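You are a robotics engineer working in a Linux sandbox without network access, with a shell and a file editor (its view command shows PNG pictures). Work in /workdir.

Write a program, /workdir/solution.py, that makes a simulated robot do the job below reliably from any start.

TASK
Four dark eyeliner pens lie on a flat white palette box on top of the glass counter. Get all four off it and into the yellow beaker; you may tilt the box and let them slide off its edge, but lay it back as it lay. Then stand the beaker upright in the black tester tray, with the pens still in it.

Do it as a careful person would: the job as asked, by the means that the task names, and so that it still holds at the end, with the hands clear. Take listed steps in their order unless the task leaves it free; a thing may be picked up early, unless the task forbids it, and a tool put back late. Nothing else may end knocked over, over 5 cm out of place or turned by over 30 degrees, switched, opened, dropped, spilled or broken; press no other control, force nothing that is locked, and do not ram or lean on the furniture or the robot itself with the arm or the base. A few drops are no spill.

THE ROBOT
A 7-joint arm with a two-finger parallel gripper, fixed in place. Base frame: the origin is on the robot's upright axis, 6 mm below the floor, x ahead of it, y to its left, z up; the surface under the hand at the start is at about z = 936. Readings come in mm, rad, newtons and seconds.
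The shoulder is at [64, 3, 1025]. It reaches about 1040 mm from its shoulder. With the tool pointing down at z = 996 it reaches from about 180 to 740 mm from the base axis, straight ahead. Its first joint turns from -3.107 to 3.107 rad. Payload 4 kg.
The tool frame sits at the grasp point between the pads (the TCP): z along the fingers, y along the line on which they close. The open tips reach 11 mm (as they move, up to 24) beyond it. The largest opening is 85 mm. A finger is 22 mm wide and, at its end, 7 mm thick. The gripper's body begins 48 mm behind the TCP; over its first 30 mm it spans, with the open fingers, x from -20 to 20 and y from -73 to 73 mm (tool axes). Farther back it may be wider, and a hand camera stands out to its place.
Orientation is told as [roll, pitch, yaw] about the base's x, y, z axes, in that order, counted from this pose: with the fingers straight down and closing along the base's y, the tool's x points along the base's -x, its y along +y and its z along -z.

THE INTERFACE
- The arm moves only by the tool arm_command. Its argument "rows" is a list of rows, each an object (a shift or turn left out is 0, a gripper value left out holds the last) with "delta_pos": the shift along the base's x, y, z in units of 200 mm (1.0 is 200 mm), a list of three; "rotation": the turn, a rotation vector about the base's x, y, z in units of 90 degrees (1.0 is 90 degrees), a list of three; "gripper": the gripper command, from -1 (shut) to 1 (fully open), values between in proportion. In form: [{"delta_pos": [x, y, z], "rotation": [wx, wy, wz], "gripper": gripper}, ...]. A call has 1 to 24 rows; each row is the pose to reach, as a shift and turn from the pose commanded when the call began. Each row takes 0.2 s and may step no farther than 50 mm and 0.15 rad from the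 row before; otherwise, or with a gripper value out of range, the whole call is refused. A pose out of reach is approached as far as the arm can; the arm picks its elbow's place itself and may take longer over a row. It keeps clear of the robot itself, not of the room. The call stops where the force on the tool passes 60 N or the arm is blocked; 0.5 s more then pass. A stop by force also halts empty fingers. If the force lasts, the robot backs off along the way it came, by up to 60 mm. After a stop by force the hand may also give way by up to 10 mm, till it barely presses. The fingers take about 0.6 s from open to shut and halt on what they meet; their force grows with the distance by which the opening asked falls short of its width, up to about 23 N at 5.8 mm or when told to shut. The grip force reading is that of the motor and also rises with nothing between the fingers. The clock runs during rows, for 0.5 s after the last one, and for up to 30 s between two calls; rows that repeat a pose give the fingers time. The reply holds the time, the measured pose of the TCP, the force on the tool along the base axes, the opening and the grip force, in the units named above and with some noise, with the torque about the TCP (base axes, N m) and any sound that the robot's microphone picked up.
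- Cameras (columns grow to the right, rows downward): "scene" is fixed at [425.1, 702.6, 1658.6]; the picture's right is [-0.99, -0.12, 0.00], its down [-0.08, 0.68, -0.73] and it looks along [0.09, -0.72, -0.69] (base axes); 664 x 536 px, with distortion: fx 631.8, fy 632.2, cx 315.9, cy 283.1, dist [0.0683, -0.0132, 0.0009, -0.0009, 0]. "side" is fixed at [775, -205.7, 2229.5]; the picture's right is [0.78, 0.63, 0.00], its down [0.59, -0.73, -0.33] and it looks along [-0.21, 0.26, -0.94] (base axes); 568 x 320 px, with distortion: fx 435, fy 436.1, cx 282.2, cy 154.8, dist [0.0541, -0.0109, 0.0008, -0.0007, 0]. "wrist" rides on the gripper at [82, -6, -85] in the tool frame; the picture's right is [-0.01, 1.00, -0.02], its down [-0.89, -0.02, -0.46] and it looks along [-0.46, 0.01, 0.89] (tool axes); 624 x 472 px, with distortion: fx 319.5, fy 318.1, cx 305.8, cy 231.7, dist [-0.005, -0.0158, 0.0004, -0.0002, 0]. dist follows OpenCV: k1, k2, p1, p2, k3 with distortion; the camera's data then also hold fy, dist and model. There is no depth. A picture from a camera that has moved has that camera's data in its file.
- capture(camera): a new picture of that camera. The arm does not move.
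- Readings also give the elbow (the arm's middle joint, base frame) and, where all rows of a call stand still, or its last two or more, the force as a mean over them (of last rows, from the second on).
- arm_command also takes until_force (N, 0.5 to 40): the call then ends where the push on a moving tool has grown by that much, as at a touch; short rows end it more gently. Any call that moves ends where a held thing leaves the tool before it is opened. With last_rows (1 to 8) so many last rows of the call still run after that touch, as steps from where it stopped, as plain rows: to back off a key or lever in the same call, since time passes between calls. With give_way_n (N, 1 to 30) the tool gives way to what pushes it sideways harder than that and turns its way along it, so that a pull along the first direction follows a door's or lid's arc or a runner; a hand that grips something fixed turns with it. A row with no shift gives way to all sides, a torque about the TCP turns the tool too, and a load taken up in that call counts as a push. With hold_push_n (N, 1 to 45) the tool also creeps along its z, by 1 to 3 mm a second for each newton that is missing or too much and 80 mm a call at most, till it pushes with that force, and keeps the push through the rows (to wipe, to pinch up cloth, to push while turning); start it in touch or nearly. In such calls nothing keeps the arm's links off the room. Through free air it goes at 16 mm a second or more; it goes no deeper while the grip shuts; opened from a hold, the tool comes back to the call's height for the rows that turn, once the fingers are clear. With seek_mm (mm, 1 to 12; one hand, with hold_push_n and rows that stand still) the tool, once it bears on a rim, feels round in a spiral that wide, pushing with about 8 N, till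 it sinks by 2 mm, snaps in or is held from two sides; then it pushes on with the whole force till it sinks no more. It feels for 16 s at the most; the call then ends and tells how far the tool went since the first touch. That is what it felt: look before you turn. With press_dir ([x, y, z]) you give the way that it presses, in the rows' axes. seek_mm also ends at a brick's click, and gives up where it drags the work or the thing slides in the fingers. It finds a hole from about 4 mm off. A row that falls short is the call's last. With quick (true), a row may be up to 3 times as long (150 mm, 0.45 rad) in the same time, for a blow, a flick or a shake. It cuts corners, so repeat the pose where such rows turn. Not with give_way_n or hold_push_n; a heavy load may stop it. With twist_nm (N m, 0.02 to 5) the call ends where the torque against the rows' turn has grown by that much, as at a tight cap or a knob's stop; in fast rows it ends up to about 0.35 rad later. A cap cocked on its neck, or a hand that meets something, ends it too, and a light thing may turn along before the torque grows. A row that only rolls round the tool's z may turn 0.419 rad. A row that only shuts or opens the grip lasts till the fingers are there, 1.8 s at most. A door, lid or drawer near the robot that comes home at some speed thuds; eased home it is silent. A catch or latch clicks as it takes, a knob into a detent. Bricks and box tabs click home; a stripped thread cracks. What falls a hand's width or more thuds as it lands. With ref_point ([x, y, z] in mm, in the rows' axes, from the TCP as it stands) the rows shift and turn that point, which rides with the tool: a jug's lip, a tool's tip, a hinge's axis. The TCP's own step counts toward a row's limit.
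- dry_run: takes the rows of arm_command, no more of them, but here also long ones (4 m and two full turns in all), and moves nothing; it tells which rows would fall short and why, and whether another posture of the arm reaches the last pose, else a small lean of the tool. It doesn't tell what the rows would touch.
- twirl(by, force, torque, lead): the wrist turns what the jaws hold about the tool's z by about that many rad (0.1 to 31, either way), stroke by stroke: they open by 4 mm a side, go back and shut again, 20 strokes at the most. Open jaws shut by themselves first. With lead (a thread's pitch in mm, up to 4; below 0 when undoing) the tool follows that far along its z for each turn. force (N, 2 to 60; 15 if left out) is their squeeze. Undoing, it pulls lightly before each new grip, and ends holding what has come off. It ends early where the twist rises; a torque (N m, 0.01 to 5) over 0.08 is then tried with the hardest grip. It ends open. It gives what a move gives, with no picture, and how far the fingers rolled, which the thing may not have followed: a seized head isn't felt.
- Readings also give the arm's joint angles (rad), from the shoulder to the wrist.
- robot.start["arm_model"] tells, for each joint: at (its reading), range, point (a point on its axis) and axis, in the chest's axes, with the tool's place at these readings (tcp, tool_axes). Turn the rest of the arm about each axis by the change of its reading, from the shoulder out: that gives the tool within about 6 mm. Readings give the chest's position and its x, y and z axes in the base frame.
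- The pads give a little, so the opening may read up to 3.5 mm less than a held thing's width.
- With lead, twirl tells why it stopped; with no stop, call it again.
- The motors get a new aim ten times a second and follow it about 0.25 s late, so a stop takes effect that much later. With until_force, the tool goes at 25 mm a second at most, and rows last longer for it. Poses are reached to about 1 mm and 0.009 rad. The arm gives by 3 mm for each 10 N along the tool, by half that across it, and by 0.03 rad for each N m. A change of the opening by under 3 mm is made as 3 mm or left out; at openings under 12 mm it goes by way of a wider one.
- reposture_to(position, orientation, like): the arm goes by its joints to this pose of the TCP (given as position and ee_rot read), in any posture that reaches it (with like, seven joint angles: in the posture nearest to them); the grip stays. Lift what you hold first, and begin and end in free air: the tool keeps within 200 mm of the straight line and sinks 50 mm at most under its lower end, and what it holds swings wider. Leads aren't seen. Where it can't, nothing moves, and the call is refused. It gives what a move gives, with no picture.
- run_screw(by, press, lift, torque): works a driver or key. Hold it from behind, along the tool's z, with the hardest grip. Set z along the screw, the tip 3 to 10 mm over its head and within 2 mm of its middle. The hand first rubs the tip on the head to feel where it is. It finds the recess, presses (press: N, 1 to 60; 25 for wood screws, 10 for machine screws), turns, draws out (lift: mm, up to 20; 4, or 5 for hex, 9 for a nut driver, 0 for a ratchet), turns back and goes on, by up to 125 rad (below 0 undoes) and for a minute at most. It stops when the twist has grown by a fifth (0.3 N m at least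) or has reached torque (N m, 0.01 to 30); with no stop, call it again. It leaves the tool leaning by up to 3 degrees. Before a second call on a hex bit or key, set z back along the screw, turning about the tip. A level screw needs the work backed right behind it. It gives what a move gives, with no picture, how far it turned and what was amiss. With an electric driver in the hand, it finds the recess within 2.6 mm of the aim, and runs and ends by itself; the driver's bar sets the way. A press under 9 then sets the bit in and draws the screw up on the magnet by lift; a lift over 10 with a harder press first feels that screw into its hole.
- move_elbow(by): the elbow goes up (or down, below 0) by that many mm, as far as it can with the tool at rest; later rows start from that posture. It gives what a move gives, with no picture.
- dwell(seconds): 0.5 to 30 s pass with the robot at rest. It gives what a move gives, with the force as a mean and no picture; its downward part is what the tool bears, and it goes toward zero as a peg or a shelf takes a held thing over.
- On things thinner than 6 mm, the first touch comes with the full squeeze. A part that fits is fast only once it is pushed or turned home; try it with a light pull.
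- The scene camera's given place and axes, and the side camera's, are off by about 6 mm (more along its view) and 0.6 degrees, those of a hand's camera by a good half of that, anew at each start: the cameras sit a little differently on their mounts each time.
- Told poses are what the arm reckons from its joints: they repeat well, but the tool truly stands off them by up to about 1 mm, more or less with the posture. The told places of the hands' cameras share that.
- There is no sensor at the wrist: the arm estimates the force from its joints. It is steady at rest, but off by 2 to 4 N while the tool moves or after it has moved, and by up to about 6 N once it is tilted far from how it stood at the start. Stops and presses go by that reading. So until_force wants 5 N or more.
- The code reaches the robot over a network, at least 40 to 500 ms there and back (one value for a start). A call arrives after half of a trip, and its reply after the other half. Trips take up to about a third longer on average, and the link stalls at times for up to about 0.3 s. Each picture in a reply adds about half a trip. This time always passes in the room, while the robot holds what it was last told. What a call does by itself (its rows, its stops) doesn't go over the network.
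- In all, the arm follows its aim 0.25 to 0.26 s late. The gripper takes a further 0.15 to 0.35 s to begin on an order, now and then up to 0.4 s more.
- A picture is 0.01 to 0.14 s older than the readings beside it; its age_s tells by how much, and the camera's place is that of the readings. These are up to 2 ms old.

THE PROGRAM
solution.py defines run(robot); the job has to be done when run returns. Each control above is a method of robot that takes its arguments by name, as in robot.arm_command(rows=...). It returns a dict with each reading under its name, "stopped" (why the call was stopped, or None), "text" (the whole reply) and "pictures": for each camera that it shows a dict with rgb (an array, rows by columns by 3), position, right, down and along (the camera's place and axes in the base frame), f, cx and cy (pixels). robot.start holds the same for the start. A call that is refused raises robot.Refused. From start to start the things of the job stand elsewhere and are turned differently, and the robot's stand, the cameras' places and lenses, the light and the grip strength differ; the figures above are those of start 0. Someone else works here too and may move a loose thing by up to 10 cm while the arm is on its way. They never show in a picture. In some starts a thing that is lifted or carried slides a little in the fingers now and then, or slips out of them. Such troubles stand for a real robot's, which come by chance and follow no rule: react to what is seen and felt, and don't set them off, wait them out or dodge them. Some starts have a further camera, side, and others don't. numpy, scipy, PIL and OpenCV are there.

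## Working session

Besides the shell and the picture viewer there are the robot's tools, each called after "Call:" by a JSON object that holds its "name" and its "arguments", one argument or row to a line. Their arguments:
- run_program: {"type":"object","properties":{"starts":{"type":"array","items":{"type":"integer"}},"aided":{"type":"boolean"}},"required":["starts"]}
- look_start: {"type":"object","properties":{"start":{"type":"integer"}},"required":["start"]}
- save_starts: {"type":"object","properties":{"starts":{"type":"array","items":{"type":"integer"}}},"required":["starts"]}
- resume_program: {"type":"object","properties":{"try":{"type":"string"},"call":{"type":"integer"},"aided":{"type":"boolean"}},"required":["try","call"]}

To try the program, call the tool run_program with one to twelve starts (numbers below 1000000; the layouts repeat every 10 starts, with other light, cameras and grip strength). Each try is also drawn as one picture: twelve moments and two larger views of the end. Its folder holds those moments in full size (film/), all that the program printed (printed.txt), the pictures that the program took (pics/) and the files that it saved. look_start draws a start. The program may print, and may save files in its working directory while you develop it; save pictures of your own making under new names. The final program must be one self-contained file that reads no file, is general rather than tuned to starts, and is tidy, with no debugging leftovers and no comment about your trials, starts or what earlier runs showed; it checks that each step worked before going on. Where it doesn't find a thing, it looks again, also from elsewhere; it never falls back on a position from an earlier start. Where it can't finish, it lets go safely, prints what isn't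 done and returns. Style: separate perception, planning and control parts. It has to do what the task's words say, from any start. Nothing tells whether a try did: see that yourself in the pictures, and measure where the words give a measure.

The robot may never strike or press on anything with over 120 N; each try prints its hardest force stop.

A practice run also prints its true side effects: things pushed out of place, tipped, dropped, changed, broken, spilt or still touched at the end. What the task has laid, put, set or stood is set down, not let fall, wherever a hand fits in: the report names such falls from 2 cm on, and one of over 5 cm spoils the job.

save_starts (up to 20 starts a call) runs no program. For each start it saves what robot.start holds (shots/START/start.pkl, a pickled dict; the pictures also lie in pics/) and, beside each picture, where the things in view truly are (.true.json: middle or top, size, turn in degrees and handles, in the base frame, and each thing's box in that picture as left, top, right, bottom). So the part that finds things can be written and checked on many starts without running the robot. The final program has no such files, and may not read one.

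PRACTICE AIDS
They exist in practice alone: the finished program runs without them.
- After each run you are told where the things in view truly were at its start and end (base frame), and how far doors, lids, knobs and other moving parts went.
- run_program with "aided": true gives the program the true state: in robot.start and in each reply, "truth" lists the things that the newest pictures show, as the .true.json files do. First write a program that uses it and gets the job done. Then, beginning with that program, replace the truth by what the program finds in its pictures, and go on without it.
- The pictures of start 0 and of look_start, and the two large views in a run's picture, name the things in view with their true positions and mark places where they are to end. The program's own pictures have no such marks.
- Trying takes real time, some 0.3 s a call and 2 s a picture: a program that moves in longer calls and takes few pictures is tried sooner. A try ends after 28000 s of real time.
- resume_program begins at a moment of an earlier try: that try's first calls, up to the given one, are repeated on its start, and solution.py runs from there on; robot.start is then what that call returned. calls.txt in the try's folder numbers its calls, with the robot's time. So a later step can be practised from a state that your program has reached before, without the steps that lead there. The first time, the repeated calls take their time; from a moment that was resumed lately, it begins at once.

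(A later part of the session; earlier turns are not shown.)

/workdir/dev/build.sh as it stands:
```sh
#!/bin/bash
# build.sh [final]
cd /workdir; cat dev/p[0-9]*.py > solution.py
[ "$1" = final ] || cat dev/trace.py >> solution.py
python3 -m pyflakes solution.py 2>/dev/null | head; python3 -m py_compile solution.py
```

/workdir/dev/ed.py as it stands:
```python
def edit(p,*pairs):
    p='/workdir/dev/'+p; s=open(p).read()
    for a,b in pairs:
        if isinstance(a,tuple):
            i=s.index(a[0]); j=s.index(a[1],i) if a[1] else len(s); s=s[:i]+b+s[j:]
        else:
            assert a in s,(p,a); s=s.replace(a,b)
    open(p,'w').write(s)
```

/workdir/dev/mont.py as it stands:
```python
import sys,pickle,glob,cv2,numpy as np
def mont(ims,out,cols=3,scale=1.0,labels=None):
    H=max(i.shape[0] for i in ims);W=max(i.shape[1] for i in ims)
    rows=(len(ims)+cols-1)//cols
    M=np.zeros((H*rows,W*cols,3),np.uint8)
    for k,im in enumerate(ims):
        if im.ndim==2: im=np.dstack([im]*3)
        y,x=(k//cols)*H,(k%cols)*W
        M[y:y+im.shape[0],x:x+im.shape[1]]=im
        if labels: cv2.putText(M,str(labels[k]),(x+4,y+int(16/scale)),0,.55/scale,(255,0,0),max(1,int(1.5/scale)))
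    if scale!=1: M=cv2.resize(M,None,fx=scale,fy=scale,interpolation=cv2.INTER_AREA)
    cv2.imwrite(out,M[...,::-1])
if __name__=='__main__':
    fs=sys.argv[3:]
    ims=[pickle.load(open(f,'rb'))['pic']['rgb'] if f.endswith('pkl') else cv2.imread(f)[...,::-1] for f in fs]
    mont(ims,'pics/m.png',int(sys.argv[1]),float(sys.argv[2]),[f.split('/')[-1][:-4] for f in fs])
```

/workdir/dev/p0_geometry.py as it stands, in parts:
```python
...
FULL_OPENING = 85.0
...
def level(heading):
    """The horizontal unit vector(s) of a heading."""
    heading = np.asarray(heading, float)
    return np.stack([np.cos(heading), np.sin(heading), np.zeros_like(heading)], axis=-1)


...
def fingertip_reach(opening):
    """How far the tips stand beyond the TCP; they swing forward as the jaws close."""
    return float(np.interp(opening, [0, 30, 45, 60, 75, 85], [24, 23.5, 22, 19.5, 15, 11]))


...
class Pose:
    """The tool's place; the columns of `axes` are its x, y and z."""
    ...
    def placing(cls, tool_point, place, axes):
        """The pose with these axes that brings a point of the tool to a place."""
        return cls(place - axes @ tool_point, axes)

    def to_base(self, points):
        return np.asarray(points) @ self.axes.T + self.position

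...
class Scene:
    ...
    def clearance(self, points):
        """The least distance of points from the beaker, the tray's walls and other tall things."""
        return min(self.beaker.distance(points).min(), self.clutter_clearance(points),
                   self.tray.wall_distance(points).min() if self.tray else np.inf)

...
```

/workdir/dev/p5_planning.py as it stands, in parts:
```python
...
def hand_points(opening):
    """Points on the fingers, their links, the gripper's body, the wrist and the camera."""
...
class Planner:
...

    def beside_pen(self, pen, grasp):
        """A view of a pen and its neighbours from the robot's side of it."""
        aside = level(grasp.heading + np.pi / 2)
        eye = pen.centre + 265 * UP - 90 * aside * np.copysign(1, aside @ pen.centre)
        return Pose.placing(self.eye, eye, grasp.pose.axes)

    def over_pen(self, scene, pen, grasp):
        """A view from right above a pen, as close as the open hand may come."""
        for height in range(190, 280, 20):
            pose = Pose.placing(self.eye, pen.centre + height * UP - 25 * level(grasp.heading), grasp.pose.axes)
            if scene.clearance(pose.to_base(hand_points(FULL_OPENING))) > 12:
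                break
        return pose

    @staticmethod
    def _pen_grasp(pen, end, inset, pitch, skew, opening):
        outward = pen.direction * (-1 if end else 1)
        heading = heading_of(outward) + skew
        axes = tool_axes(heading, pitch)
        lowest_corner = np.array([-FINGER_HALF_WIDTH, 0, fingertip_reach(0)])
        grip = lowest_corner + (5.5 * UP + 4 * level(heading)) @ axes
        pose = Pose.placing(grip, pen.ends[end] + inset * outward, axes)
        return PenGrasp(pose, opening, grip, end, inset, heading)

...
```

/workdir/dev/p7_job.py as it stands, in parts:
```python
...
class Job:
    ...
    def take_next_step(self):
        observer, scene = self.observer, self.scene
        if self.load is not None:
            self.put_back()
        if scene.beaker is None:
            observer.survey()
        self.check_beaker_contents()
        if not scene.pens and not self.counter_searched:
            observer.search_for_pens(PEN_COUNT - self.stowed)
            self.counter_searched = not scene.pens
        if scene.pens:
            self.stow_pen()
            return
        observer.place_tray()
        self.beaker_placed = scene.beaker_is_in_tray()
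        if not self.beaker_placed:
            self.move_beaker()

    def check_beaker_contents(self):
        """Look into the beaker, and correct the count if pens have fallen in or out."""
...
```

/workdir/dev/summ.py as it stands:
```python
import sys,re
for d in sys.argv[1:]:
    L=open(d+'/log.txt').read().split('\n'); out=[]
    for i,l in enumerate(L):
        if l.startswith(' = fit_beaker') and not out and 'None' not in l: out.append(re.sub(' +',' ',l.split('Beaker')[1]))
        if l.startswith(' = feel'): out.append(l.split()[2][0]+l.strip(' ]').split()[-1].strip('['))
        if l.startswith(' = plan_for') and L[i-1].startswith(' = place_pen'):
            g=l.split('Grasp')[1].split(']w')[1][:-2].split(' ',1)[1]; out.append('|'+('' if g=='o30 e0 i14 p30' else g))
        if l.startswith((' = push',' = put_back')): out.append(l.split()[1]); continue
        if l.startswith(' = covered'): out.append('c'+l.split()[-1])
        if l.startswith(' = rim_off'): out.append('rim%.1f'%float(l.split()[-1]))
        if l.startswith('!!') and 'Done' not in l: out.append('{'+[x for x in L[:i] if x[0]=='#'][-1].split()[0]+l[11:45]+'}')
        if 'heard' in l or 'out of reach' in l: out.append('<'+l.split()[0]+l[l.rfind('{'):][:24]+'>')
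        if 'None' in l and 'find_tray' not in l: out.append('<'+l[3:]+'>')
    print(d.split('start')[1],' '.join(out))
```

Call:
{"name": "run_program", "arguments": {
  "starts": [109,105,102,4]
}}

```text
start 109: the program ran to its end; ended at 116 s after 67 calls; force stops 0; side effects: none; picture: runs/008_start109/film.png
truly, at the start (base frame, mm): eyeliner middle [463.0, 142.0, 949.0], turned -137.0 degrees; staff beaker middle [815.0, 227.0, 969.0], turned 65.0 degrees; eyeliner middle [491.0, 168.0, 948.0], turned -137.0 degrees; eyeliner middle [519.0, 195.0, 948.0], turned -137.0 degrees; eyeliner middle [547.0, 221.0, 947.0], turned -137.0 degrees; tester tray top [682.0, 67.0, 928.0], turned -104.0 degrees; eyeshadow palette box middle [501.0, 186.0, 933.0], turned -137.0 degrees; eyeshadow palette box middle [597.0, 127.0, 895.0], turned -137.0 degrees; black tester tray middle [682.0, 67.0, 938.0], turned -104.0 degrees
truly, at the end (base frame, mm): eyeliner middle [463.0, 142.0, 949.0], turned -137.0 degrees; staff beaker middle [815.0, 227.0, 969.0], turned 65.0 degrees; eyeliner middle [491.0, 168.0, 948.0], turned -137.0 degrees; eyeliner middle [519.0, 195.0, 948.0], turned -137.0 degrees; eyeliner middle [547.0, 221.0, 947.0], turned -137.0 degrees; tester tray top [682.0, 67.0, 928.0], turned -104.0 degrees; eyeshadow palette box middle [501.0, 186.0, 933.0], turned -137.0 degrees; price gun middle [472.0, 436.0, 981.0], turned -1.0 degrees; price gun trigger middle [514.0, 435.0, 942.0], turned to -0.0 degrees (shut 0.0, open 16.0); eyeshadow palette box middle [597.0, 127.0, 895.0], turned -137.0 degrees; eyeshadow palette box middle [728.0, 251.0, 894.0], turned -137.0 degrees; black tester tray middle [682.0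, 67.0, 938.0], turned -104.0 degrees; face powder box middle [677.0, 563.0, 974.0], turned 2.0 degrees; brush drawer middle [335.0, 436.0, 793.0], slid to 0.0 (shut 0.0, open 304.0); emery board middle [777.0, -6.0, 925.0], turned -123.0 degrees; soap box middle [608.0, 640.0, 974.0], turned -47.0 degrees
truly, parts that move: price gun trigger turns from 0 (shut) to 16 (open) degrees: -0 at the start, -0 to -0 on the way, -0 at the end; brush drawer slides from 0 (shut) to 304 (open) mm: 0 at the start, 0 to 0 on the way, 0 at the end
Setback: a closer look showed no pen where one was expected.
Setback: a closer look showed no pen where one was expected.
Setback: a closer look showed no pen where one was expected.
Setback: a closer look showed no pen where one was expected.
Setback: a closer look showed no pen where one was expected.
Setback: a closer look showed no pen where one was expected.
Setback: a closer look showed no pen where one was expected.
Not done: only 0 of 4 pens are known to be in the beaker.
Not done: the beaker was not seen standing in the tray.

start 105: the program ran to its end; ended at 177 s after 89 calls; force stops 0; side effects: none; picture: runs/008_start105/film.png
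truly, at the start (base frame, mm): eyeliner middle [420.0, 134.0, 954.0], turned -141.0 degrees; staff beaker middle [730.0, 174.0, 979.0], turned 82.0 degrees; eyeliner middle [448.0, 157.0, 953.0], turned -141.0 degrees; eyeliner middle [477.0, 180.0, 953.0], turned -141.0 degrees; eyeliner middle [509.0, 206.0, 952.0], turned -141.0 degrees; tester tray top [606.0, 35.0, 934.0], turned -126.0 degrees; eyeshadow palette box middle [458.0, 174.0, 939.0], turned -141.0 degrees; eyeshadow palette box middle [552.0, 105.0, 901.0], turned -141.0 degrees; black tester tray middle [606.0, 35.0, 943.0], turned -126.0 degrees; emery board middle [687.0, -36.0, 931.0], turned 47.0 degrees
truly, at the end (base frame, mm): eyeliner middle [420.0, 134.0, 954.0], turned -141.0 degrees; staff beaker middle [730.0, 174.0, 979.0], turned 82.0 degrees; eyeliner middle [448.0, 157.0, 953.0], turned -141.0 degrees; eyeliner middle [732.0, 185.0, 985.0], turned 108.0 degrees; eyeliner middle [509.0, 206.0, 952.0], turned -141.0 degrees; tester tray top [606.0, 35.0, 934.0], turned -126.0 degrees; eyeshadow palette box middle [458.0, 174.0, 939.0], turned -141.0 degrees; eyeshadow palette box middle [552.0, 105.0, 901.0], turned -141.0 degrees; black tester tray middle [606.0, 35.0, 943.0], turned -126.0 degrees; price gun middle [450.0, 496.0, 988.0], turned -7.0 degrees; eyeshadow palette box middle [692.0, 218.0, 900.0], turned -141.0 degrees; price gun trigger middle [493.0, 491.0, 949.0], turned to -0.0 degrees (shut 0.0, open 16.0); wax strip carton middle [522.0, 104.0, 730.0], turned -49.0 degrees; brush drawer middle [315.0, 434.0, 799.0], slid to 0.0 (shut 0.0, open 304.0); emery board middle [687.0, -36.0, 931.0], turned 47.0 degrees; false eyelash box middle [553.0, -23.0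, 783.0], turned -51.0 degrees
truly, parts that move: price gun trigger turns from 0 (shut) to 16 (open) degrees: -0 at the start, -0 to -0 on the way, -0 at the end; brush drawer slides from 0 (shut) to 304 (open) mm: 0 at the start, 0 to 0 on the way, 0 at the end
Setback: a closer look showed no pen where one was expected.
Setback: a closer look showed no pen where one was expected.
Setback: a closer look showed no pen where one was expected.
Setback: a closer look showed no pen where one was expected.
Setback: a closer look showed no pen where one was expected.
Setback: a closer look showed no pen where one was expected.
Setback: a closer look showed no pen where one was expected.
Not done: only 1 of 4 pens are known to be in the beaker.
Not done: the beaker was not seen standing in the tray.

start 102: the program ran to its end; ended at 250 s after 132 calls; force stops 0; side effects: none; picture: runs/008_start102/film.png
truly, at the start (base frame, mm): eyeliner middle [394.0, 262.0, 947.0], turned -128.0 degrees; staff beaker middle [662.0, 408.0, 970.0], turned -71.0 degrees; eyeliner middle [417.0, 290.0, 946.0], turned -128.0 degrees; eyeliner middle [439.0, 319.0, 946.0], turned -128.0 degrees; eyeliner middle [461.0, 347.0, 945.0], turned -128.0 degrees; tester tray top [591.0, 207.0, 927.0], turned -117.0 degrees; eyeshadow palette box middle [423.0, 308.0, 932.0], turned -128.0 degrees; price gun middle [401.0, 561.0, 981.0], turned -61.0 degrees; price gun trigger middle [422.0, 524.0, 942.0], turned to -0.0 degrees (shut 0.0, open 16.0)
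truly, at the end (base frame, mm): eyeliner middle [597.0, 225.0, 983.0], turned 130.0 degrees; staff beaker middle [593.0, 208.0, 974.0], turned -84.0 degrees; eyeliner middle [601.0, 213.0, 982.0], turned 127.0 degrees; eyeliner middle [613.0, 199.0, 984.0], turned 119.0 degrees; eyeliner middle [603.0, 190.0, 983.0], turned -56.0 degrees; tester tray top [591.0, 207.0, 927.0], turned -117.0 degrees; black tester tray middle [591.0, 207.0, 936.0], turned -117.0 degrees; eyeshadow palette box middle [532.0, 260.0, 894.0], turned -128.0 degrees; emery board middle [716.0, 150.0, 924.0], turned -117.0 degrees; eyeshadow palette box middle [423.0, 308.0, 932.0], turned -128.0 degrees; emery board middle [728.0, 128.0, 927.0], turned -101.0 degrees; emery board middle [745.0, 141.0, 924.0], turned -118.0 degrees; emery board middle [749.0, 125.0, 927.0], turned -103.0 degrees; emery board middle [759.0, 142.0, 929.0], turned -128.0 degrees; emery board middle [762.0, 128.0, 924.0], turned -120.0 degrees; emery board middle [769.0, 114.0, 931.0], turned -98.0 degrees
truly, parts that move: price gun trigger turns from 0 (shut) to 16 (open) degrees: -0 at the start, -0 to -0 on the way, -0 at the end; brush drawer slides from 0 (shut) to 304 (open) mm: 0 at the start, 0 to 0 on the way, 0 at the end
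Setback: a closer look showed no pen where one was expected.
Done: the pens are in the beaker, and the beaker stands in the tray.

start 4: the program ran to its end; ended at 241 s after 122 calls; force stops 0; side effects: none; picture: runs/008_start4/film.png
truly, at the start (base frame, mm): eyeliner middle [418.0, 116.0, 947.0], turned -141.0 degrees; staff beaker middle [748.0, 146.0, 968.0], turned 113.0 degrees; eyeliner middle [446.0, 139.0, 946.0], turned -141.0 degrees; eyeliner middle [474.0, 162.0, 946.0], turned -141.0 degrees; eyeliner middle [502.0, 185.0, 945.0], turned -141.0 degrees; tester tray top [618.0, 47.0, 927.0], turned -136.0 degrees; eyeshadow palette box middle [458.0, 153.0, 932.0], turned -141.0 degrees; eyeshadow palette box middle [549.0, 83.0, 893.0], turned -141.0 degrees; price gun trigger middle [520.0, 426.0, 942.0], turned to -0.0 degrees (shut 0.0, open 16.0); black tester tray middle [618.0, 47.0, 937.0], turned -136.0 degrees; price gun middle [502.0, 464.0, 981.0], turned -65.0 degrees
truly, at the end (base frame, mm): eyeliner middle [621.0, 68.0, 987.0], turned 102.0 degrees; staff beaker middle [617.0, 48.0, 972.0], turned 107.0 degrees; eyeliner middle [615.0, 28.0, 988.0], turned 103.0 degrees; eyeliner middle [621.0, 54.0, 984.0], turned 119.0 degrees; eyeliner middle [633.0, 45.0, 987.0], turned 106.0 degrees; black tester tray middle [618.0, 47.0, 937.0], turned -136.0 degrees; eyeshadow palette box middle [549.0, 83.0, 893.0], turned -141.0 degrees; eyeshadow palette box middle [458.0, 153.0, 932.0], turned -141.0 degrees; emery board middle [726.0, -25.0, 924.0], turned -127.0 degrees; emery board middle [716.0, -88.0, 926.0], turned -113.0 degrees; emery board middle [736.0, -79.0, 924.0], turned -130.0 degrees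; emery board middle [749.0, -82.0, 928.0], turned -141.0 degrees; emery board middle [737.0, -96.0, 926.0], turned -116.0 degrees; eyeshadow palette box middle [693.0, 197.0, 893.0], turned -141.0 degrees; emery board middle [750.0, -96.0, 924.0], turned -133.0 degrees; emery board middle [753.0, -111.0, 931.0], turned -110.0 degrees
truly, parts that move: price gun trigger turns from 0 (shut) to 16 (open) degrees: -0 at the start, -0 to -0 on the way, -0 at the end; brush drawer slides from 0 (shut) to 304 (open) mm: 0 at the start, 0 to 0 on the way, 0 at the end
Done: the pens are in the beaker, and the beaker stands in the tray.
```

```bash
cd /workdir; python3 dev/summ.py runs/008*
```

```text
102 [661.6 408.6 919.6]h96.2r40.3 c1 <locate_pen None> {#18 a closer look showed no pen where} c2 | T5.2 F0.7 c85 |o24 e0 i14 p30 T7.8 F0.3 c122 | T7.6 F0.2 c186 |o30 e1 i14 p30 T7.1 F0.4 c249 F1.4 rim1.0 T10.4 <#126{'out of reach, approach> <#127{'out of reach, approach> c273
105 [729.7 174. 925.8]h101.0r39.6 c0 | T6.4 F-0.6 c48 <locate_pen None> {#38 a closer look showed no pen where} c47 <locate_pen None> {#46 a closer look showed no pen where} c48 <locate_pen None> {#54 a closer look showed no pen where} c47 <locate_pen None> {#63 a closer look showed no pen where} c48 <locate_pen None> {#71 a closer look showed no pen where} c48 <locate_pen None> {#79 a closer look showed no pen where} c48 <locate_pen None> {#88 a closer look showed no pen where} {#89: only 1 of 4 pens are known to be} {#89: the beaker was not seen standing}
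109 [813.8 226. 925.2]h88.2r35.4 c0 <locate_pen None> {#17 a closer look showed no pen where} c0 <locate_pen None> {#25 a closer look showed no pen where} c0 <locate_pen None> {#33 a closer look showed no pen where} c0 <locate_pen None> {#41 a closer look showed no pen where} c0 <locate_pen None> {#50 a closer look showed no pen where} c0 <locate_pen None> {#58 a closer look showed no pen where} c0 <locate_pen None> {#66 a closer look showed no pen where} {#67: only 0 of 4 pens are known to be} {#67: the beaker was not seen standing}
4 [747.7 147. 919.4]h92.3r36.5 c0 | T8.2 F0.5 c85 | T7.6 F-0.2 c138 | T8.8 F0.1 c185 | T9.5 F0. c227 F0. rim1.0 T9. c228
```

```bash
cd /workdir; sed -n "/^#10 /,/^#26 /p" runs/008_start109/log.txt | sed 's/F \[.*\] w/w/' | cut -c1-200; python3 dev/mont.py 4 0.55 $(ls runs/008_start109/c*place_pen.pkl | head -4)
```

```text
#10 look c05 survey wrist
 = estimate_mounting_error [-2.7 -2.5  4.   0.  -0.  -0. ]
 = fit_beaker Beaker[813.8 226.  925.2]h88.2r35.4
 = find_tray Tray[680.8  66.7 953.2]s0.70
 = pens_in [Pen[447.9 211.5 943.2 529.3 125.3 943.2]L119s0.79, Pen[476.7 237.5 943.2 557.1 152.2 943.2]L117s0.79, Pen[420.  184.2 943.2 499.8  98.4 943.2]L117s0.78, Pen[504.8 264.7 943.2 585.5 178.9 9
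#11 t23.4 Pose[ 805.2  221.1 1104.1]w0 q [ 0.3  0.7 -0.1  0.8  0.1  0.9 -0.1] w 85.1  
#12 look c06 look_into_beaker wrist
 = fit_beaker Beaker[813.5 225.9 925.2]h88.2r35.4
 = find_beaker Beaker[813.5 225.9 925.2]h88.2r35.4
 = covered 0
 = plan_for [Pen[504.8 264.7 943.2 585.5 178.9 943.2]L118s0.72, Grasp(Pose[510.  259.2 964. ]w-74 o30 e0 i14 p30)]
#13 t26.8 Pose[ 461.4  175.1 1098.4]w-68 q [ 1.   0.2  0.2  1.5  0.5  1.4 -1.6] w 85.1  
#14 look c07 place_pen wrist
 = pens_in [Pen[421.3 185.3 943.2 503.   97.4 943.2]L120s0.80, Pen[449.8 212.3 943.2 531.3 124.6 943.2]L120s0.78, Pen[477.6 238.6 943.2 560.9 151.5 943.2]L121s0.77]
#15 t29.8 Pose[ 511.2  255.6 1084.9]w-73 q [ 0.9  0.5  0.2  1.2  0.4  1.4 -1.6] w 85.1  
#16 t31.1 Pose[ 510.5  256.  1023.3]w-73 q [ 1.   0.5  0.2  1.4  0.4  1.3 -1.7] w 85.1  
#17 look c08 place_pen wrist
 = locate_pen Pen[478.1 238.  948.3 558.6 151.7 949. ]L118s0.79
 = locate_pen None
!! Setback: a closer look showed no pen where one was expected.
#18 t33.8 Pose[ 510.1  255.5 1085.7]w-73 q [ 0.9  0.5  0.2  1.2  0.4  1.4 -1.6] w 85.1  
#19 t36.6 Pose[ 805.5  221.  1103.7]w0 q [ 0.2  0.7 -0.2  0.8  0.2  1.  -0.1] w 85.1  
#20 look c09 look_into_beaker wrist
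 = fit_beaker Beaker[813.5 225.6 925.2]h88.2r35.4
 = find_beaker Beaker[813.5 225.6 925.2]h88.2r35.4
 = covered 0
 = plan_for [Pen[478.1 238.  948.3 558.6 151.7 949. ]L118s0.79, Grasp(Pose[483.3 232.4 969.2]w-73 o30 e0 i14 p30)]
#21 t39.9 Pose[ 434.5  148.7 1104.1]w-66 q [ 0.9  0.2  0.1  1.6  0.5  1.4 -1.7] w 85.1  
#22 look c10 place_pen wrist
 = pens_in [Pen[422.2 185.9 943.2 504.   97.8 943.2]L120s0.80, Pen[450.3 212.  943.2 532.8 125.6 943.2]L119s0.74, Pen[506.1 264.8 943.2 590.  178.8 943.2]L120s0.63]
#23 t42.9 Pose[ 483.9  229.9 1084.3]w-72 q [ 0.9  0.4  0.1  1.4  0.5  1.4 -1.7] w 85.1  
#24 t44.1 Pose[ 484.   227.8 1029.9]w-72 q [ 0.9  0.4  0.1  1.5  0.5  1.3 -1.8] w 85.1  
#25 look c11 place_pen wrist
 = locate_pen Pen[450.4 211.8 949.3 530.8 124.2 946.7]L119s0.78
 = locate_pen None
 = locate_pen Pen[505.1 263.4 949.  588.1 178.8 945.5]L118s0.75
!! Setback: a closer look showed no pen where one was expected.
#26 t46.9 Pose[ 483.5  228.  1085.7]w-72 q [ 0.9  0.4  0.1  1.4  0.5  1.4 -1.7] w 85.1  
```

View /workdir/pics/m.png

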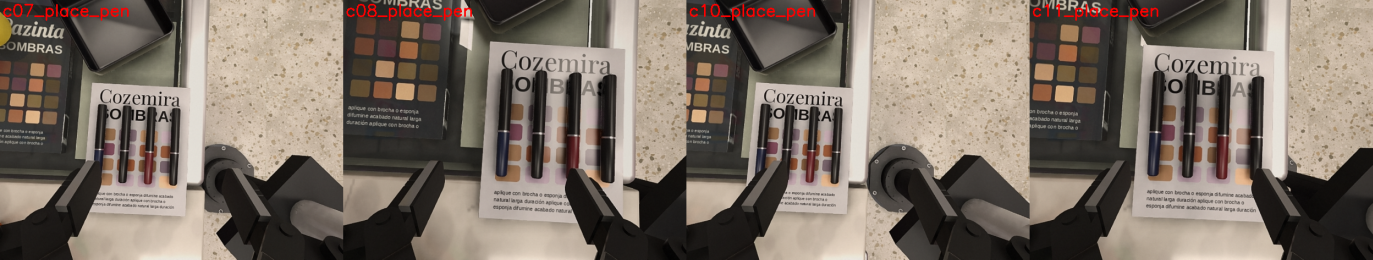

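```bash
cd /workdir; sed -n "/^#123 /,/^#129 /p" runs/008_start102/log.txt | sed 's/F \[.*\] w/w/' | cut -c1-230; python3 - <<'EOF'
exec(open('/workdir/dev/ed.py').read())
edit('p5_planning.py',(('    def beside_pen','    @staticmethod\n    def _pen_grasp'),'''    def _sighting(self, spot, height, axes, ahead):
        """The pose from which the camera sees a spot pass `ahead` of the open fingertips."""
        sight = axes @ (np.array([ahead, self.eye[1], fingertip_reach(FULL_OPENING)]) - self.eye)
        return Pose.placing(self.eye, spot + height * sight / sight[2], axes)

    def beside_pen(self, pen, grasp):
        """A view of a pen and its neighbours from the robot's side of it."""
        aside = level(grasp.heading + np.pi / 2)
        inward = -aside * np.copysign(1, aside @ pen.centre)
        return self._sighting(pen.centre + 85 * inward, 255, grasp.pose.axes, 62)

    def over_pen(self, scene, pen, grasp):
        """A view from right above a pen, as close as the open hand may come."""
        for height in range(190, 280, 20):
            pose = self._sighting(pen.centre, height, grasp.pose.axes, 44)
            if scene.clearance(pose.to_base(hand_points(FULL_OPENING))) > 12:
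                break
        return pose

'''))
edit('p7_job.py',("        self.check_beaker_contents()\n        if not scene.pens","        else:\n            self.check_beaker_contents()\n        if not scene.pens"))
EOF
dev/build.sh
```

```text
#123 t234.9 Pose[587.7 206.8 987.1]w-0 q [ 0.4  0.3 -0.   2.2 -0.1 -0.4  0.1] w 84.7  
#124 t237.0 Pose[ 533.6  188.4 1055.1]w-0 q [ 0.6  0.1  0.1  2.3 -0.4 -0.1  0.3] w 84.7  
#125 t238.4 Pose[ 533.7  188.1 1079.1]w0 q [ 0.7  0.   0.3  2.2 -0.8 -0.1  0.8] w 84.7  
#126 t239.4 Pose[ 537.   189.  1079.3]w0 q [ 0.7  0.   0.3  2.2 -0.9 -0.1  0.9] w 84.7  {'out of reach, approached as far as the arm can': "row 1 (row 1: the arm can't take that pose from this posture; short by 6.0 mm and 0.035 ra
#127 t240.2 Pose[ 538.4  190.1 1080.2]w0 q [ 0.7  0.   0.3  2.2 -0.9 -0.1  0.9] w 84.7  {'out of reach, approached as far as the arm can': "row 1 (row 1: the arm can't take that pose from this posture; short by 6.0 mm and 0.035 ra
#128 t243.6 Pose[ 581.7  205.3 1093.1]w-0 q [ 1.4  0.3  1.2  1.8 -0.6  0.6  0.5] w 84.7  
#129 t247.6 Pose[ 581.2  204.8 1093.7]w-0 q [ 0.4  0.2 -0.   1.8  0.1  0.5 -0.1] w 84.7  
```

```bash
cd /workdir && ls && wc -l dev/p*.py solution.py && cat dev/build.sh && cat dev/p7_job.py
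```

```text
__pycache__
dev
pics
runs
shots
solution.py
start0
   243 dev/p0_geometry.py
   182 dev/p1_view.py
   150 dev/p2_beaker.py
   187 dev/p3_pens.py
    88 dev/p4_tray.py
   249 dev/p5_planning.py
   111 dev/p6_control.py
   412 dev/p7_job.py
  1666 solution.py
  3288 total
#!/bin/bash
# build.sh [final]
cd /workdir; cat dev/p[0-9]*.py > solution.py
[ "$1" = final ] || cat dev/trace.py >> solution.py
python3 -m pyflakes solution.py 2>/dev/null | head; python3 -m py_compile solution.py
# ======================================================================================
# The job: keeping track of the scene
# ======================================================================================

class Observer:
    """Moves the hand camera about and keeps the scene up to date."""
    TRAVEL_HEIGHT = 160.0

    def __init__(self, arm, planner, first_views):
        self.arm, self.planner, self.first_views = arm, planner, first_views
        self.fixed_cameras = [camera for camera in first_views if camera != "wrist"]
        self.scene = Scene()

    @property
    def safe_z(self):
        return self.scene.surface_z + self.TRAVEL_HEIGHT

    def look_from(self, pose):
        self.arm.travel(pose, self.safe_z, FULL_OPENING)
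        return self.arm.look()

    def look_at(self, place, height, **how):
        return self.look_from(self.planner.lookout(at_height(place, self.scene.surface_z), height, **how))

    def sweep(self, centre, height):
        """Views of the counter at a place and then round it."""
        ahead, aside = level(heading_of(centre) + np.array([0, np.pi / 2]))
        for forth, left in ((0, 0), (1, 0), (1, -1), (0, -1), (0, 1), (1, 1), (2, 0.5), (2, -0.5), (-1, 0)):
            place = centre + 160 * (forth * ahead + left * aside)
            if 330 < np.hypot(*place[:2]) < 930:
                yield self.look_at(place, height)

    def spot_beaker(self, model):
        """The beaker's rough place, from the fixed cameras or else by looking round."""
        beaker = guess_beaker([self.arm.look(camera) for camera in self.fixed_cameras], model)
        if beaker is None:
            ahead = at_height([560, 160], model.foot[2])
            self.arm.rise(self.safe_z + 80)
            self.arm.take_posture(self.planner.lookout(ahead, 400))
            guesses = (guess_beaker([view], model) for view in self.sweep(ahead, 400))
            beaker = next((guess for guess in guesses if guess is not None), None)
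        if beaker is None:
            raise Setback("no upright beaker is to be seen")
        return beaker

    def survey(self):
        """Look from several sides, true up the hand camera, and measure the things."""
        arm, scene = self.arm, self.scene
        rough = self.spot_beaker(Beaker(scene.surface_z * UP))
        inward = -level(heading_of(rough.foot))
        arm.take_posture(self.planner.lookout(rough.foot + 170 * inward, 400))
        views = [arm.look()]
        views += [self.look_at(rough.foot + 90 * inward, 340, turn=turn * DEG, slant=24 * DEG)
                  for turn in (-50, 50)]
        views.append(self.look_from(self.planner.over_beaker(rough)))
        arm.mounting_error = estimate_mounting_error(views + [self.first_views["wrist"]])
        for view in views:
            view.correct(arm.mounting_error)
        scene.beaker = fit_beaker(views, guess_beaker(views, rough) or rough, with_size=True)
        if scene.beaker is None:
            raise Setback("the beaker could not be measured")
        scene.surface_z = scene.beaker.foot[2]
        scene.clutter = find_clutter(views + list(self.first_views.values()), scene.beaker)
        scene.tray = self.tray_in(views)
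        self.note_pens(views[0])
        scene.pen_place = np.mean([pen.centre for pen in scene.pens] or [rough.foot + 250 * inward], axis=0)

    def look_into_beaker(self):
        """Place the beaker from straight above and see where pens stand in it."""
        arm, scene = self.arm, self.scene
        for _ in range(3):
            known = scene.beaker
            pose = self.planner.over_beaker(known)
            arm.travel(pose, self.safe_z, FULL_OPENING)
            arm.take_posture(pose)
            view = arm.look()
            found = find_beaker(view, known)
            scene.beaker = found or self.spot_beaker(known)
            if found is not None and flat_distance(found.foot, known.foot) < 15:
                scene.covered = covered_spots(view, found)
                return
        raise Setback("the beaker could not be placed from above")

    def follow_beaker(self, view):
        """Check the beaker's place in a view; tells whether it still stands where it stood."""
        found = find_beaker(view, self.scene.beaker)
        if found is None:
            raise Setback("the beaker is no longer in view")
        if flat_distance(found.foot, self.scene.beaker.foot) < 9:
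            return True
        self.scene.beaker = found
        return False

    def tray_in(self, views):
        trays = (find_tray(view, self.scene.surface_z + Tray.DEPTH) for view in views)
        return next((tray for tray in trays if tray is not None), None)

    def place_tray(self):
        """Place the tray from straight above."""
        scene = self.scene
        for _ in range(3):
            place = scene.tray.rim if scene.tray else scene.pen_place
            scene.tray = self.tray_in(self.sweep(place, 330))
            if scene.tray is None:
                break
            if flat_distance(scene.tray.rim, place) < 50:
                return
        raise Setback("the tray is not to be seen")

    def tray_by_fixed_cameras(self):
        """The tray as each fixed camera sees it; a held beaker hides it from the hand camera."""
        rim = self.scene.tray.rim
        seen = {camera: find_tray(self.arm.look(camera), rim[2]) for camera in self.fixed_cameras}
        return {camera: tray for camera, tray in seen.items() if tray and flat_distance(tray.rim, rim) < 130}

    def pens_in(self, view):
        """The pens seen outside the beaker, but for those that have proved false or beyond help."""
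        scene = self.scene
        pens = find_pens(view.hide(scene.beaker.outline()), scene.surface_z + 18, scene.tray)
        return [pen for pen in pens if np.hypot(*pen.centre[:2]) < 900
                and scene.failures_at(pen) < (5 if pen.score > CLEAR_PEN_SCORE else 2)]

    def note_pens(self, view):
        """Bring the list of pens up to date with a view; gives also the doubtful ones in it."""
        scene = self.scene
        seen = self.pens_in(view)
        sure = [pen for pen in seen if pen.score > CLEAR_PEN_SCORE or nearest_pen(scene.pens, pen)]
        scene.pens = sure + [pen for pen in scene.pens_other_than(*sure) if not shows_whole(view, pen)]
        return seen

    def search_for_pens(self, missing):
        """Look over the counter: briefly when no pen is missing, else till one turns up."""
        doubtful = []
        for view in itertools.islice(self.sweep(self.scene.pen_place, 310), None if missing > 0 else 2):
            doubtful += self.note_pens(view)
            if self.scene.pens:
                return
        self.scene.pens = distinct(doubtful)[:1] if missing > 0 else []

    def place_pen(self, pen, grasp):
        """Place a roughly known pen exactly, by two close views."""
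        scene = self.scene
        from_aside = self.look_from(self.planner.beside_pen(pen, grasp))
        self.note_pens(from_aside)
        pen = nearest_pen(scene.pens, pen) or pen
        from_above = self.look_from(self.planner.over_pen(scene, pen, grasp))
        located = [locate_pen(from_above, from_aside, seen, scene.surface_z, scene.tray)
                   for seen in find_pens(from_above, pen.centre[2], scene.tray, near=pen.centre)]
        located = distinct([seen for seen in located if seen is not None])
        scene.pens = located + scene.pens_other_than(pen, *located)
        exact = nearest_pen(located, pen)
        if exact is None:
            scene.failures.append(pen.centre)
            raise Setback("a closer look showed no pen where one was expected")
        return exact


# ======================================================================================
# The job: the steps
# ======================================================================================

@dataclass(frozen=True)
class Load:
    """A thing in the hand: how wide it may be, and how to put it back where it was taken."""
    name: str
    widths: tuple
    origin: Pose
    safe_z: float
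    opening: float


class Job:
    """Carries out the task step by step, looking again before and after each step."""
    MOST_STEPS = 26
    MOST_SETBACKS_IN_A_ROW = 7

    def __init__(self, robot):
        self.arm = Arm(robot)
        first_views = {camera: self.arm.view_of(camera, picture)
                       for camera, picture in robot.start["pictures"].items()}
        self.planner = Planner(self.arm.kinematics, first_views["wrist"])
        self.observer = Observer(self.arm, self.planner, first_views)
        self.scene = self.observer.scene
        self.load = None
        self.stowed = 0
        self.cover_before_slip = None
        self.counter_searched = False
        self.beaker_placed = False

    def carry_out(self):
        setbacks = 0
        for _ in range(self.MOST_STEPS):
            try:
                self.take_next_step()
                setbacks = 0
            except Setback as setback:
                print(f"Setback: {setback}.")
                setbacks += 1
            if self.beaker_placed or setbacks >= self.MOST_SETBACKS_IN_A_ROW:
                break
        self.withdraw()
        self.report()

    def take_next_step(self):
        observer, scene = self.observer, self.scene
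        if self.load is not None:
            self.put_back()
        if scene.beaker is None:
            observer.survey()
        else:
            self.check_beaker_contents()
        if not scene.pens and not self.counter_searched:
            observer.search_for_pens(PEN_COUNT - self.stowed)
            self.counter_searched = not scene.pens
        if scene.pens:
            self.stow_pen()
            return
        observer.place_tray()
        self.beaker_placed = scene.beaker_is_in_tray()
        if not self.beaker_placed:
            self.move_beaker()

    def check_beaker_contents(self):
        """Look into the beaker, and correct the count if pens have fallen in or out."""
        before = len(self.scene.covered)
        self.observer.look_into_beaker()
        now = len(self.scene.covered)
        if self.cover_before_slip is not None and now > self.cover_before_slip + LEAST_COVER_OF_A_PEN:
            self.stowed += 1
        self.cover_before_slip = None
        if self.stowed > 0 and now < max(0.55 * before, self.stowed * LEAST_COVER_OF_A_PEN):
            self.stowed = min(self.stowed - 1, round(now / USUAL_COVER_OF_A_PEN))
            self.counter_searched = False

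    def withdraw(self):
        """Set down what may still be held, and take the hand clear."""
        arm = self.arm
        try:
            if self.load is not None:
                if self.holds_load():
                    arm.feel_toward(arm.pose.shifted((self.scene.surface_z - arm.pose.position[2]) * UP), 25, 6)
                self.let_go(self.load.opening)
            arm.rise(self.observer.safe_z)
        except Setback as setback:
            print(f"Not done: the hand is not clear, as {setback}.")

    def report(self):
        if self.stowed < PEN_COUNT:
            print(f"Not done: only {self.stowed} of {PEN_COUNT} pens are known to be in the beaker.")
        if not self.beaker_placed:
            print("Not done: the beaker was not seen standing in the tray.")
        if self.stowed >= PEN_COUNT and self.beaker_placed:
            print("Done: the pens are in the beaker, and the beaker stands in the tray.")

    # ---- what the hand holds ----

    def holds_load(self):
        return self.load.widths[0] < self.arm.opening < self.load.widths[1]

    def check_load(self):
        if not self.holds_load():
            raise Setback(f"the {self.load.name} is not between the fingers")

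    def let_go(self, opening, back_off=60):
        self.arm.grip(max(opening, self.arm.opening + 6))
        self.load = None
        self.arm.move(self.arm.pose.shifted(back_off * (0.4 * UP - self.arm.pose.axes[:, 2])), speed=80)

    def put_back(self):
        """After a setback, return what is held to where it was taken, and open the hand."""
        load = self.load
        if self.holds_load():
            self.arm.travel(load.origin.shifted(40 * UP), load.safe_z)
            self.arm.feel_toward(load.origin.shifted(-3 * UP), speed=20, force=6)
        elif load.name == "pen":
            self.cover_before_slip = len(self.scene.covered)
        else:
            self.counter_searched = False
        self.let_go(load.opening)

    # ---- the pens ----

    def stow_pen(self):
        scene = self.scene
        pen = self.observer.place_pen(*self.plan_for(scene.pens))
        pen, grasp = self.plan_for([pen])
        if grasp.blocked:
            self.push_pen_free(pen, grasp)
            return
        self.pick_pen(pen, grasp)
        self.stowed = min(self.stowed, PEN_COUNT - 1)
        self.insert_pen(grasp.held(pen), grasp)
        self.stowed += 1
        self.let_go(self.planner.RELEASE_OPENING, back_off=45)

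    def plan_for(self, pens):
        """The pen that is easiest to take, with its grasp."""
        choice = self.planner.choose_pen(self.scene, pens)
        if choice is None:
            self.scene.failures += [pen.centre for pen in pens] * 3
            self.scene.pens = self.scene.pens_other_than(*pens)
            raise Setback("no pen in view is within reach")
        return choice

    def touch_down(self, pose, opening):
        """Lower the fingertips to what a pen lies on; tells whether they met it."""
        arm = self.arm
        hover = pose.shifted(45 * UP)
        if np.linalg.norm(arm.pose.way_to(hover)[1]) > 20 * DEG:
            arm.travel(hover, self.observer.safe_z, opening)
        else:
            arm.move(hover, opening=opening)
        return arm.feel_toward(pose.shifted(-8 * UP), speed=18, force=5)

    def push_pen_free(self, pen, grasp):
        """Slide a pen lengthwise along its neighbour, so that the ends of both stand free."""
        arm = self.arm
        start, stroke = self.planner.pen_push(self.scene, pen, grasp.end)
        self.scene.failures.append(grasp.place)
        if not self.touch_down(start, 0):
            raise Setback("the fingers found no footing behind a hemmed-in pen")
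        arm.move(arm.pose.shifted(2.5 * UP))
        arm.feel_toward(arm.pose.shifted(stroke), speed=25, force=7)
        arm.move(arm.pose.shifted(30 * UP - 0.1 * stroke), speed=80)
        self.scene.pens = []

    def pick_pen(self, pen, grasp):
        arm, scene = self.arm, self.scene
        if self.touch_down(grasp.pose, grasp.opening):
            arm.move(arm.pose.shifted(1.0 * UP))
        self.load = Load("pen", (9, 16), arm.pose, self.observer.safe_z + 70, grasp.opening)
        arm.grip(0)
        scene.pens = scene.pens_other_than(pen)
        if not self.holds_load():
            scene.failures.append(grasp.place)
        self.check_load()
        arm.rise(scene.surface_z + 82, speed=80)

    def insert_pen(self, held, grasp):
        """Turn the held pen upright, see how it sits in the fingers, and lower it into the beaker."""
        arm, scene = self.arm, self.scene
        for _ in range(4):
            self.check_load()
            tip = held.ends[1 - grasp.end]
            before, heading = self.planner.insertion_approach(scene, grasp.grip, tip, arm.pose.winding)
            if way_is_clear(scene, arm.pose, before, np.vstack([hand_points(12), np.linspace(*held.ends, 6)])):
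                arm.move(before)
            else:
                arm.travel(before, self.observer.safe_z)
            self.check_load()
            view = arm.look()
            held = find_held_pen(view, held, grasp.grip)
            seen_tip = held.ends[1 - grasp.end]
            as_planned = self.observer.follow_beaker(view) and np.linalg.norm(seen_tip - tip) < 9
            if as_planned and self.lower_pen(seen_tip, heading):
                return
        raise Setback("the pen found no way into the beaker")

    def lower_pen(self, tip, heading):
        """Lower the upright pen beside those in the beaker; tells whether it got to the bottom."""
        arm, beaker = self.arm, self.scene.beaker
        for way in itertools.islice(self.planner.insertions(self.scene, arm.pose.axes, heading, tip), 4):
            arm.move(way.above, speed=120)
            arm.feel_toward(way.release, speed=50, force=6)
            self.check_load()
            found = fit_beaker([arm.look()], beaker)
            in_place = found is not None and flat_distance(found.foot, beaker.foot) < 14
            if in_place and arm.pose.position[2] < way.release.position[2] + 22:
                return True
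            arm.move(way.above, speed=80)
            if not in_place:
                break
        return False

    # ---- the beaker ----

    def move_beaker(self):
        arm, scene = self.arm, self.scene
        tray_before = self.observer.tray_by_fixed_cameras()
        grasp, place = self.planner.beaker_transfer(scene)
        carry_z = place.position[2] - Tray.FLOOR + Tray.DEPTH + 14
        self.grasp_beaker(grasp, carry_z)
        arm.rise(carry_z, speed=60)
        arm.move(place.raised_to(carry_z), speed=100)
        self.check_load()
        if has_moved(tray_before, self.observer.tray_by_fixed_cameras()):
            raise Setback("the tray has been moved")
        touched = arm.feel_toward(place.shifted(-9 * UP), speed=18, force=6)
        self.check_load()
        if not touched or arm.pose.position[2] > place.position[2] + 16:
            raise Setback("the beaker did not come to rest at the height of the tray's floor")
        arm.move(arm.pose.shifted(1.0 * UP))
        scene.beaker = replace(scene.beaker, foot=at_height(scene.tray.rim, scene.surface_z + Tray.FLOOR))
        self.let_go(FULL_OPENING, back_off=70)

    def grasp_beaker(self, grasp, carry_z):
        arm = self.arm
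        before = grasp.shifted(-90 * grasp.axes[:, 2])
        arm.travel(before, self.observer.safe_z, FULL_OPENING)
        if not self.observer.follow_beaker(arm.look()):
            raise Setback("the beaker has been moved")
        arm.feel_toward(grasp, speed=40, force=7)
        if np.linalg.norm(arm.pose.position - grasp.position) > 6 or rim_offset(arm.look(), self.scene.beaker) > 9:
            arm.move(before, speed=70)
            raise Setback("the fingers did not get round the beaker")
        self.load = Load("beaker", (55, 82), arm.pose, carry_z, FULL_OPENING)
        arm.grip(0)
        self.check_load()


def run(robot):
    Job(robot).carry_out()
```

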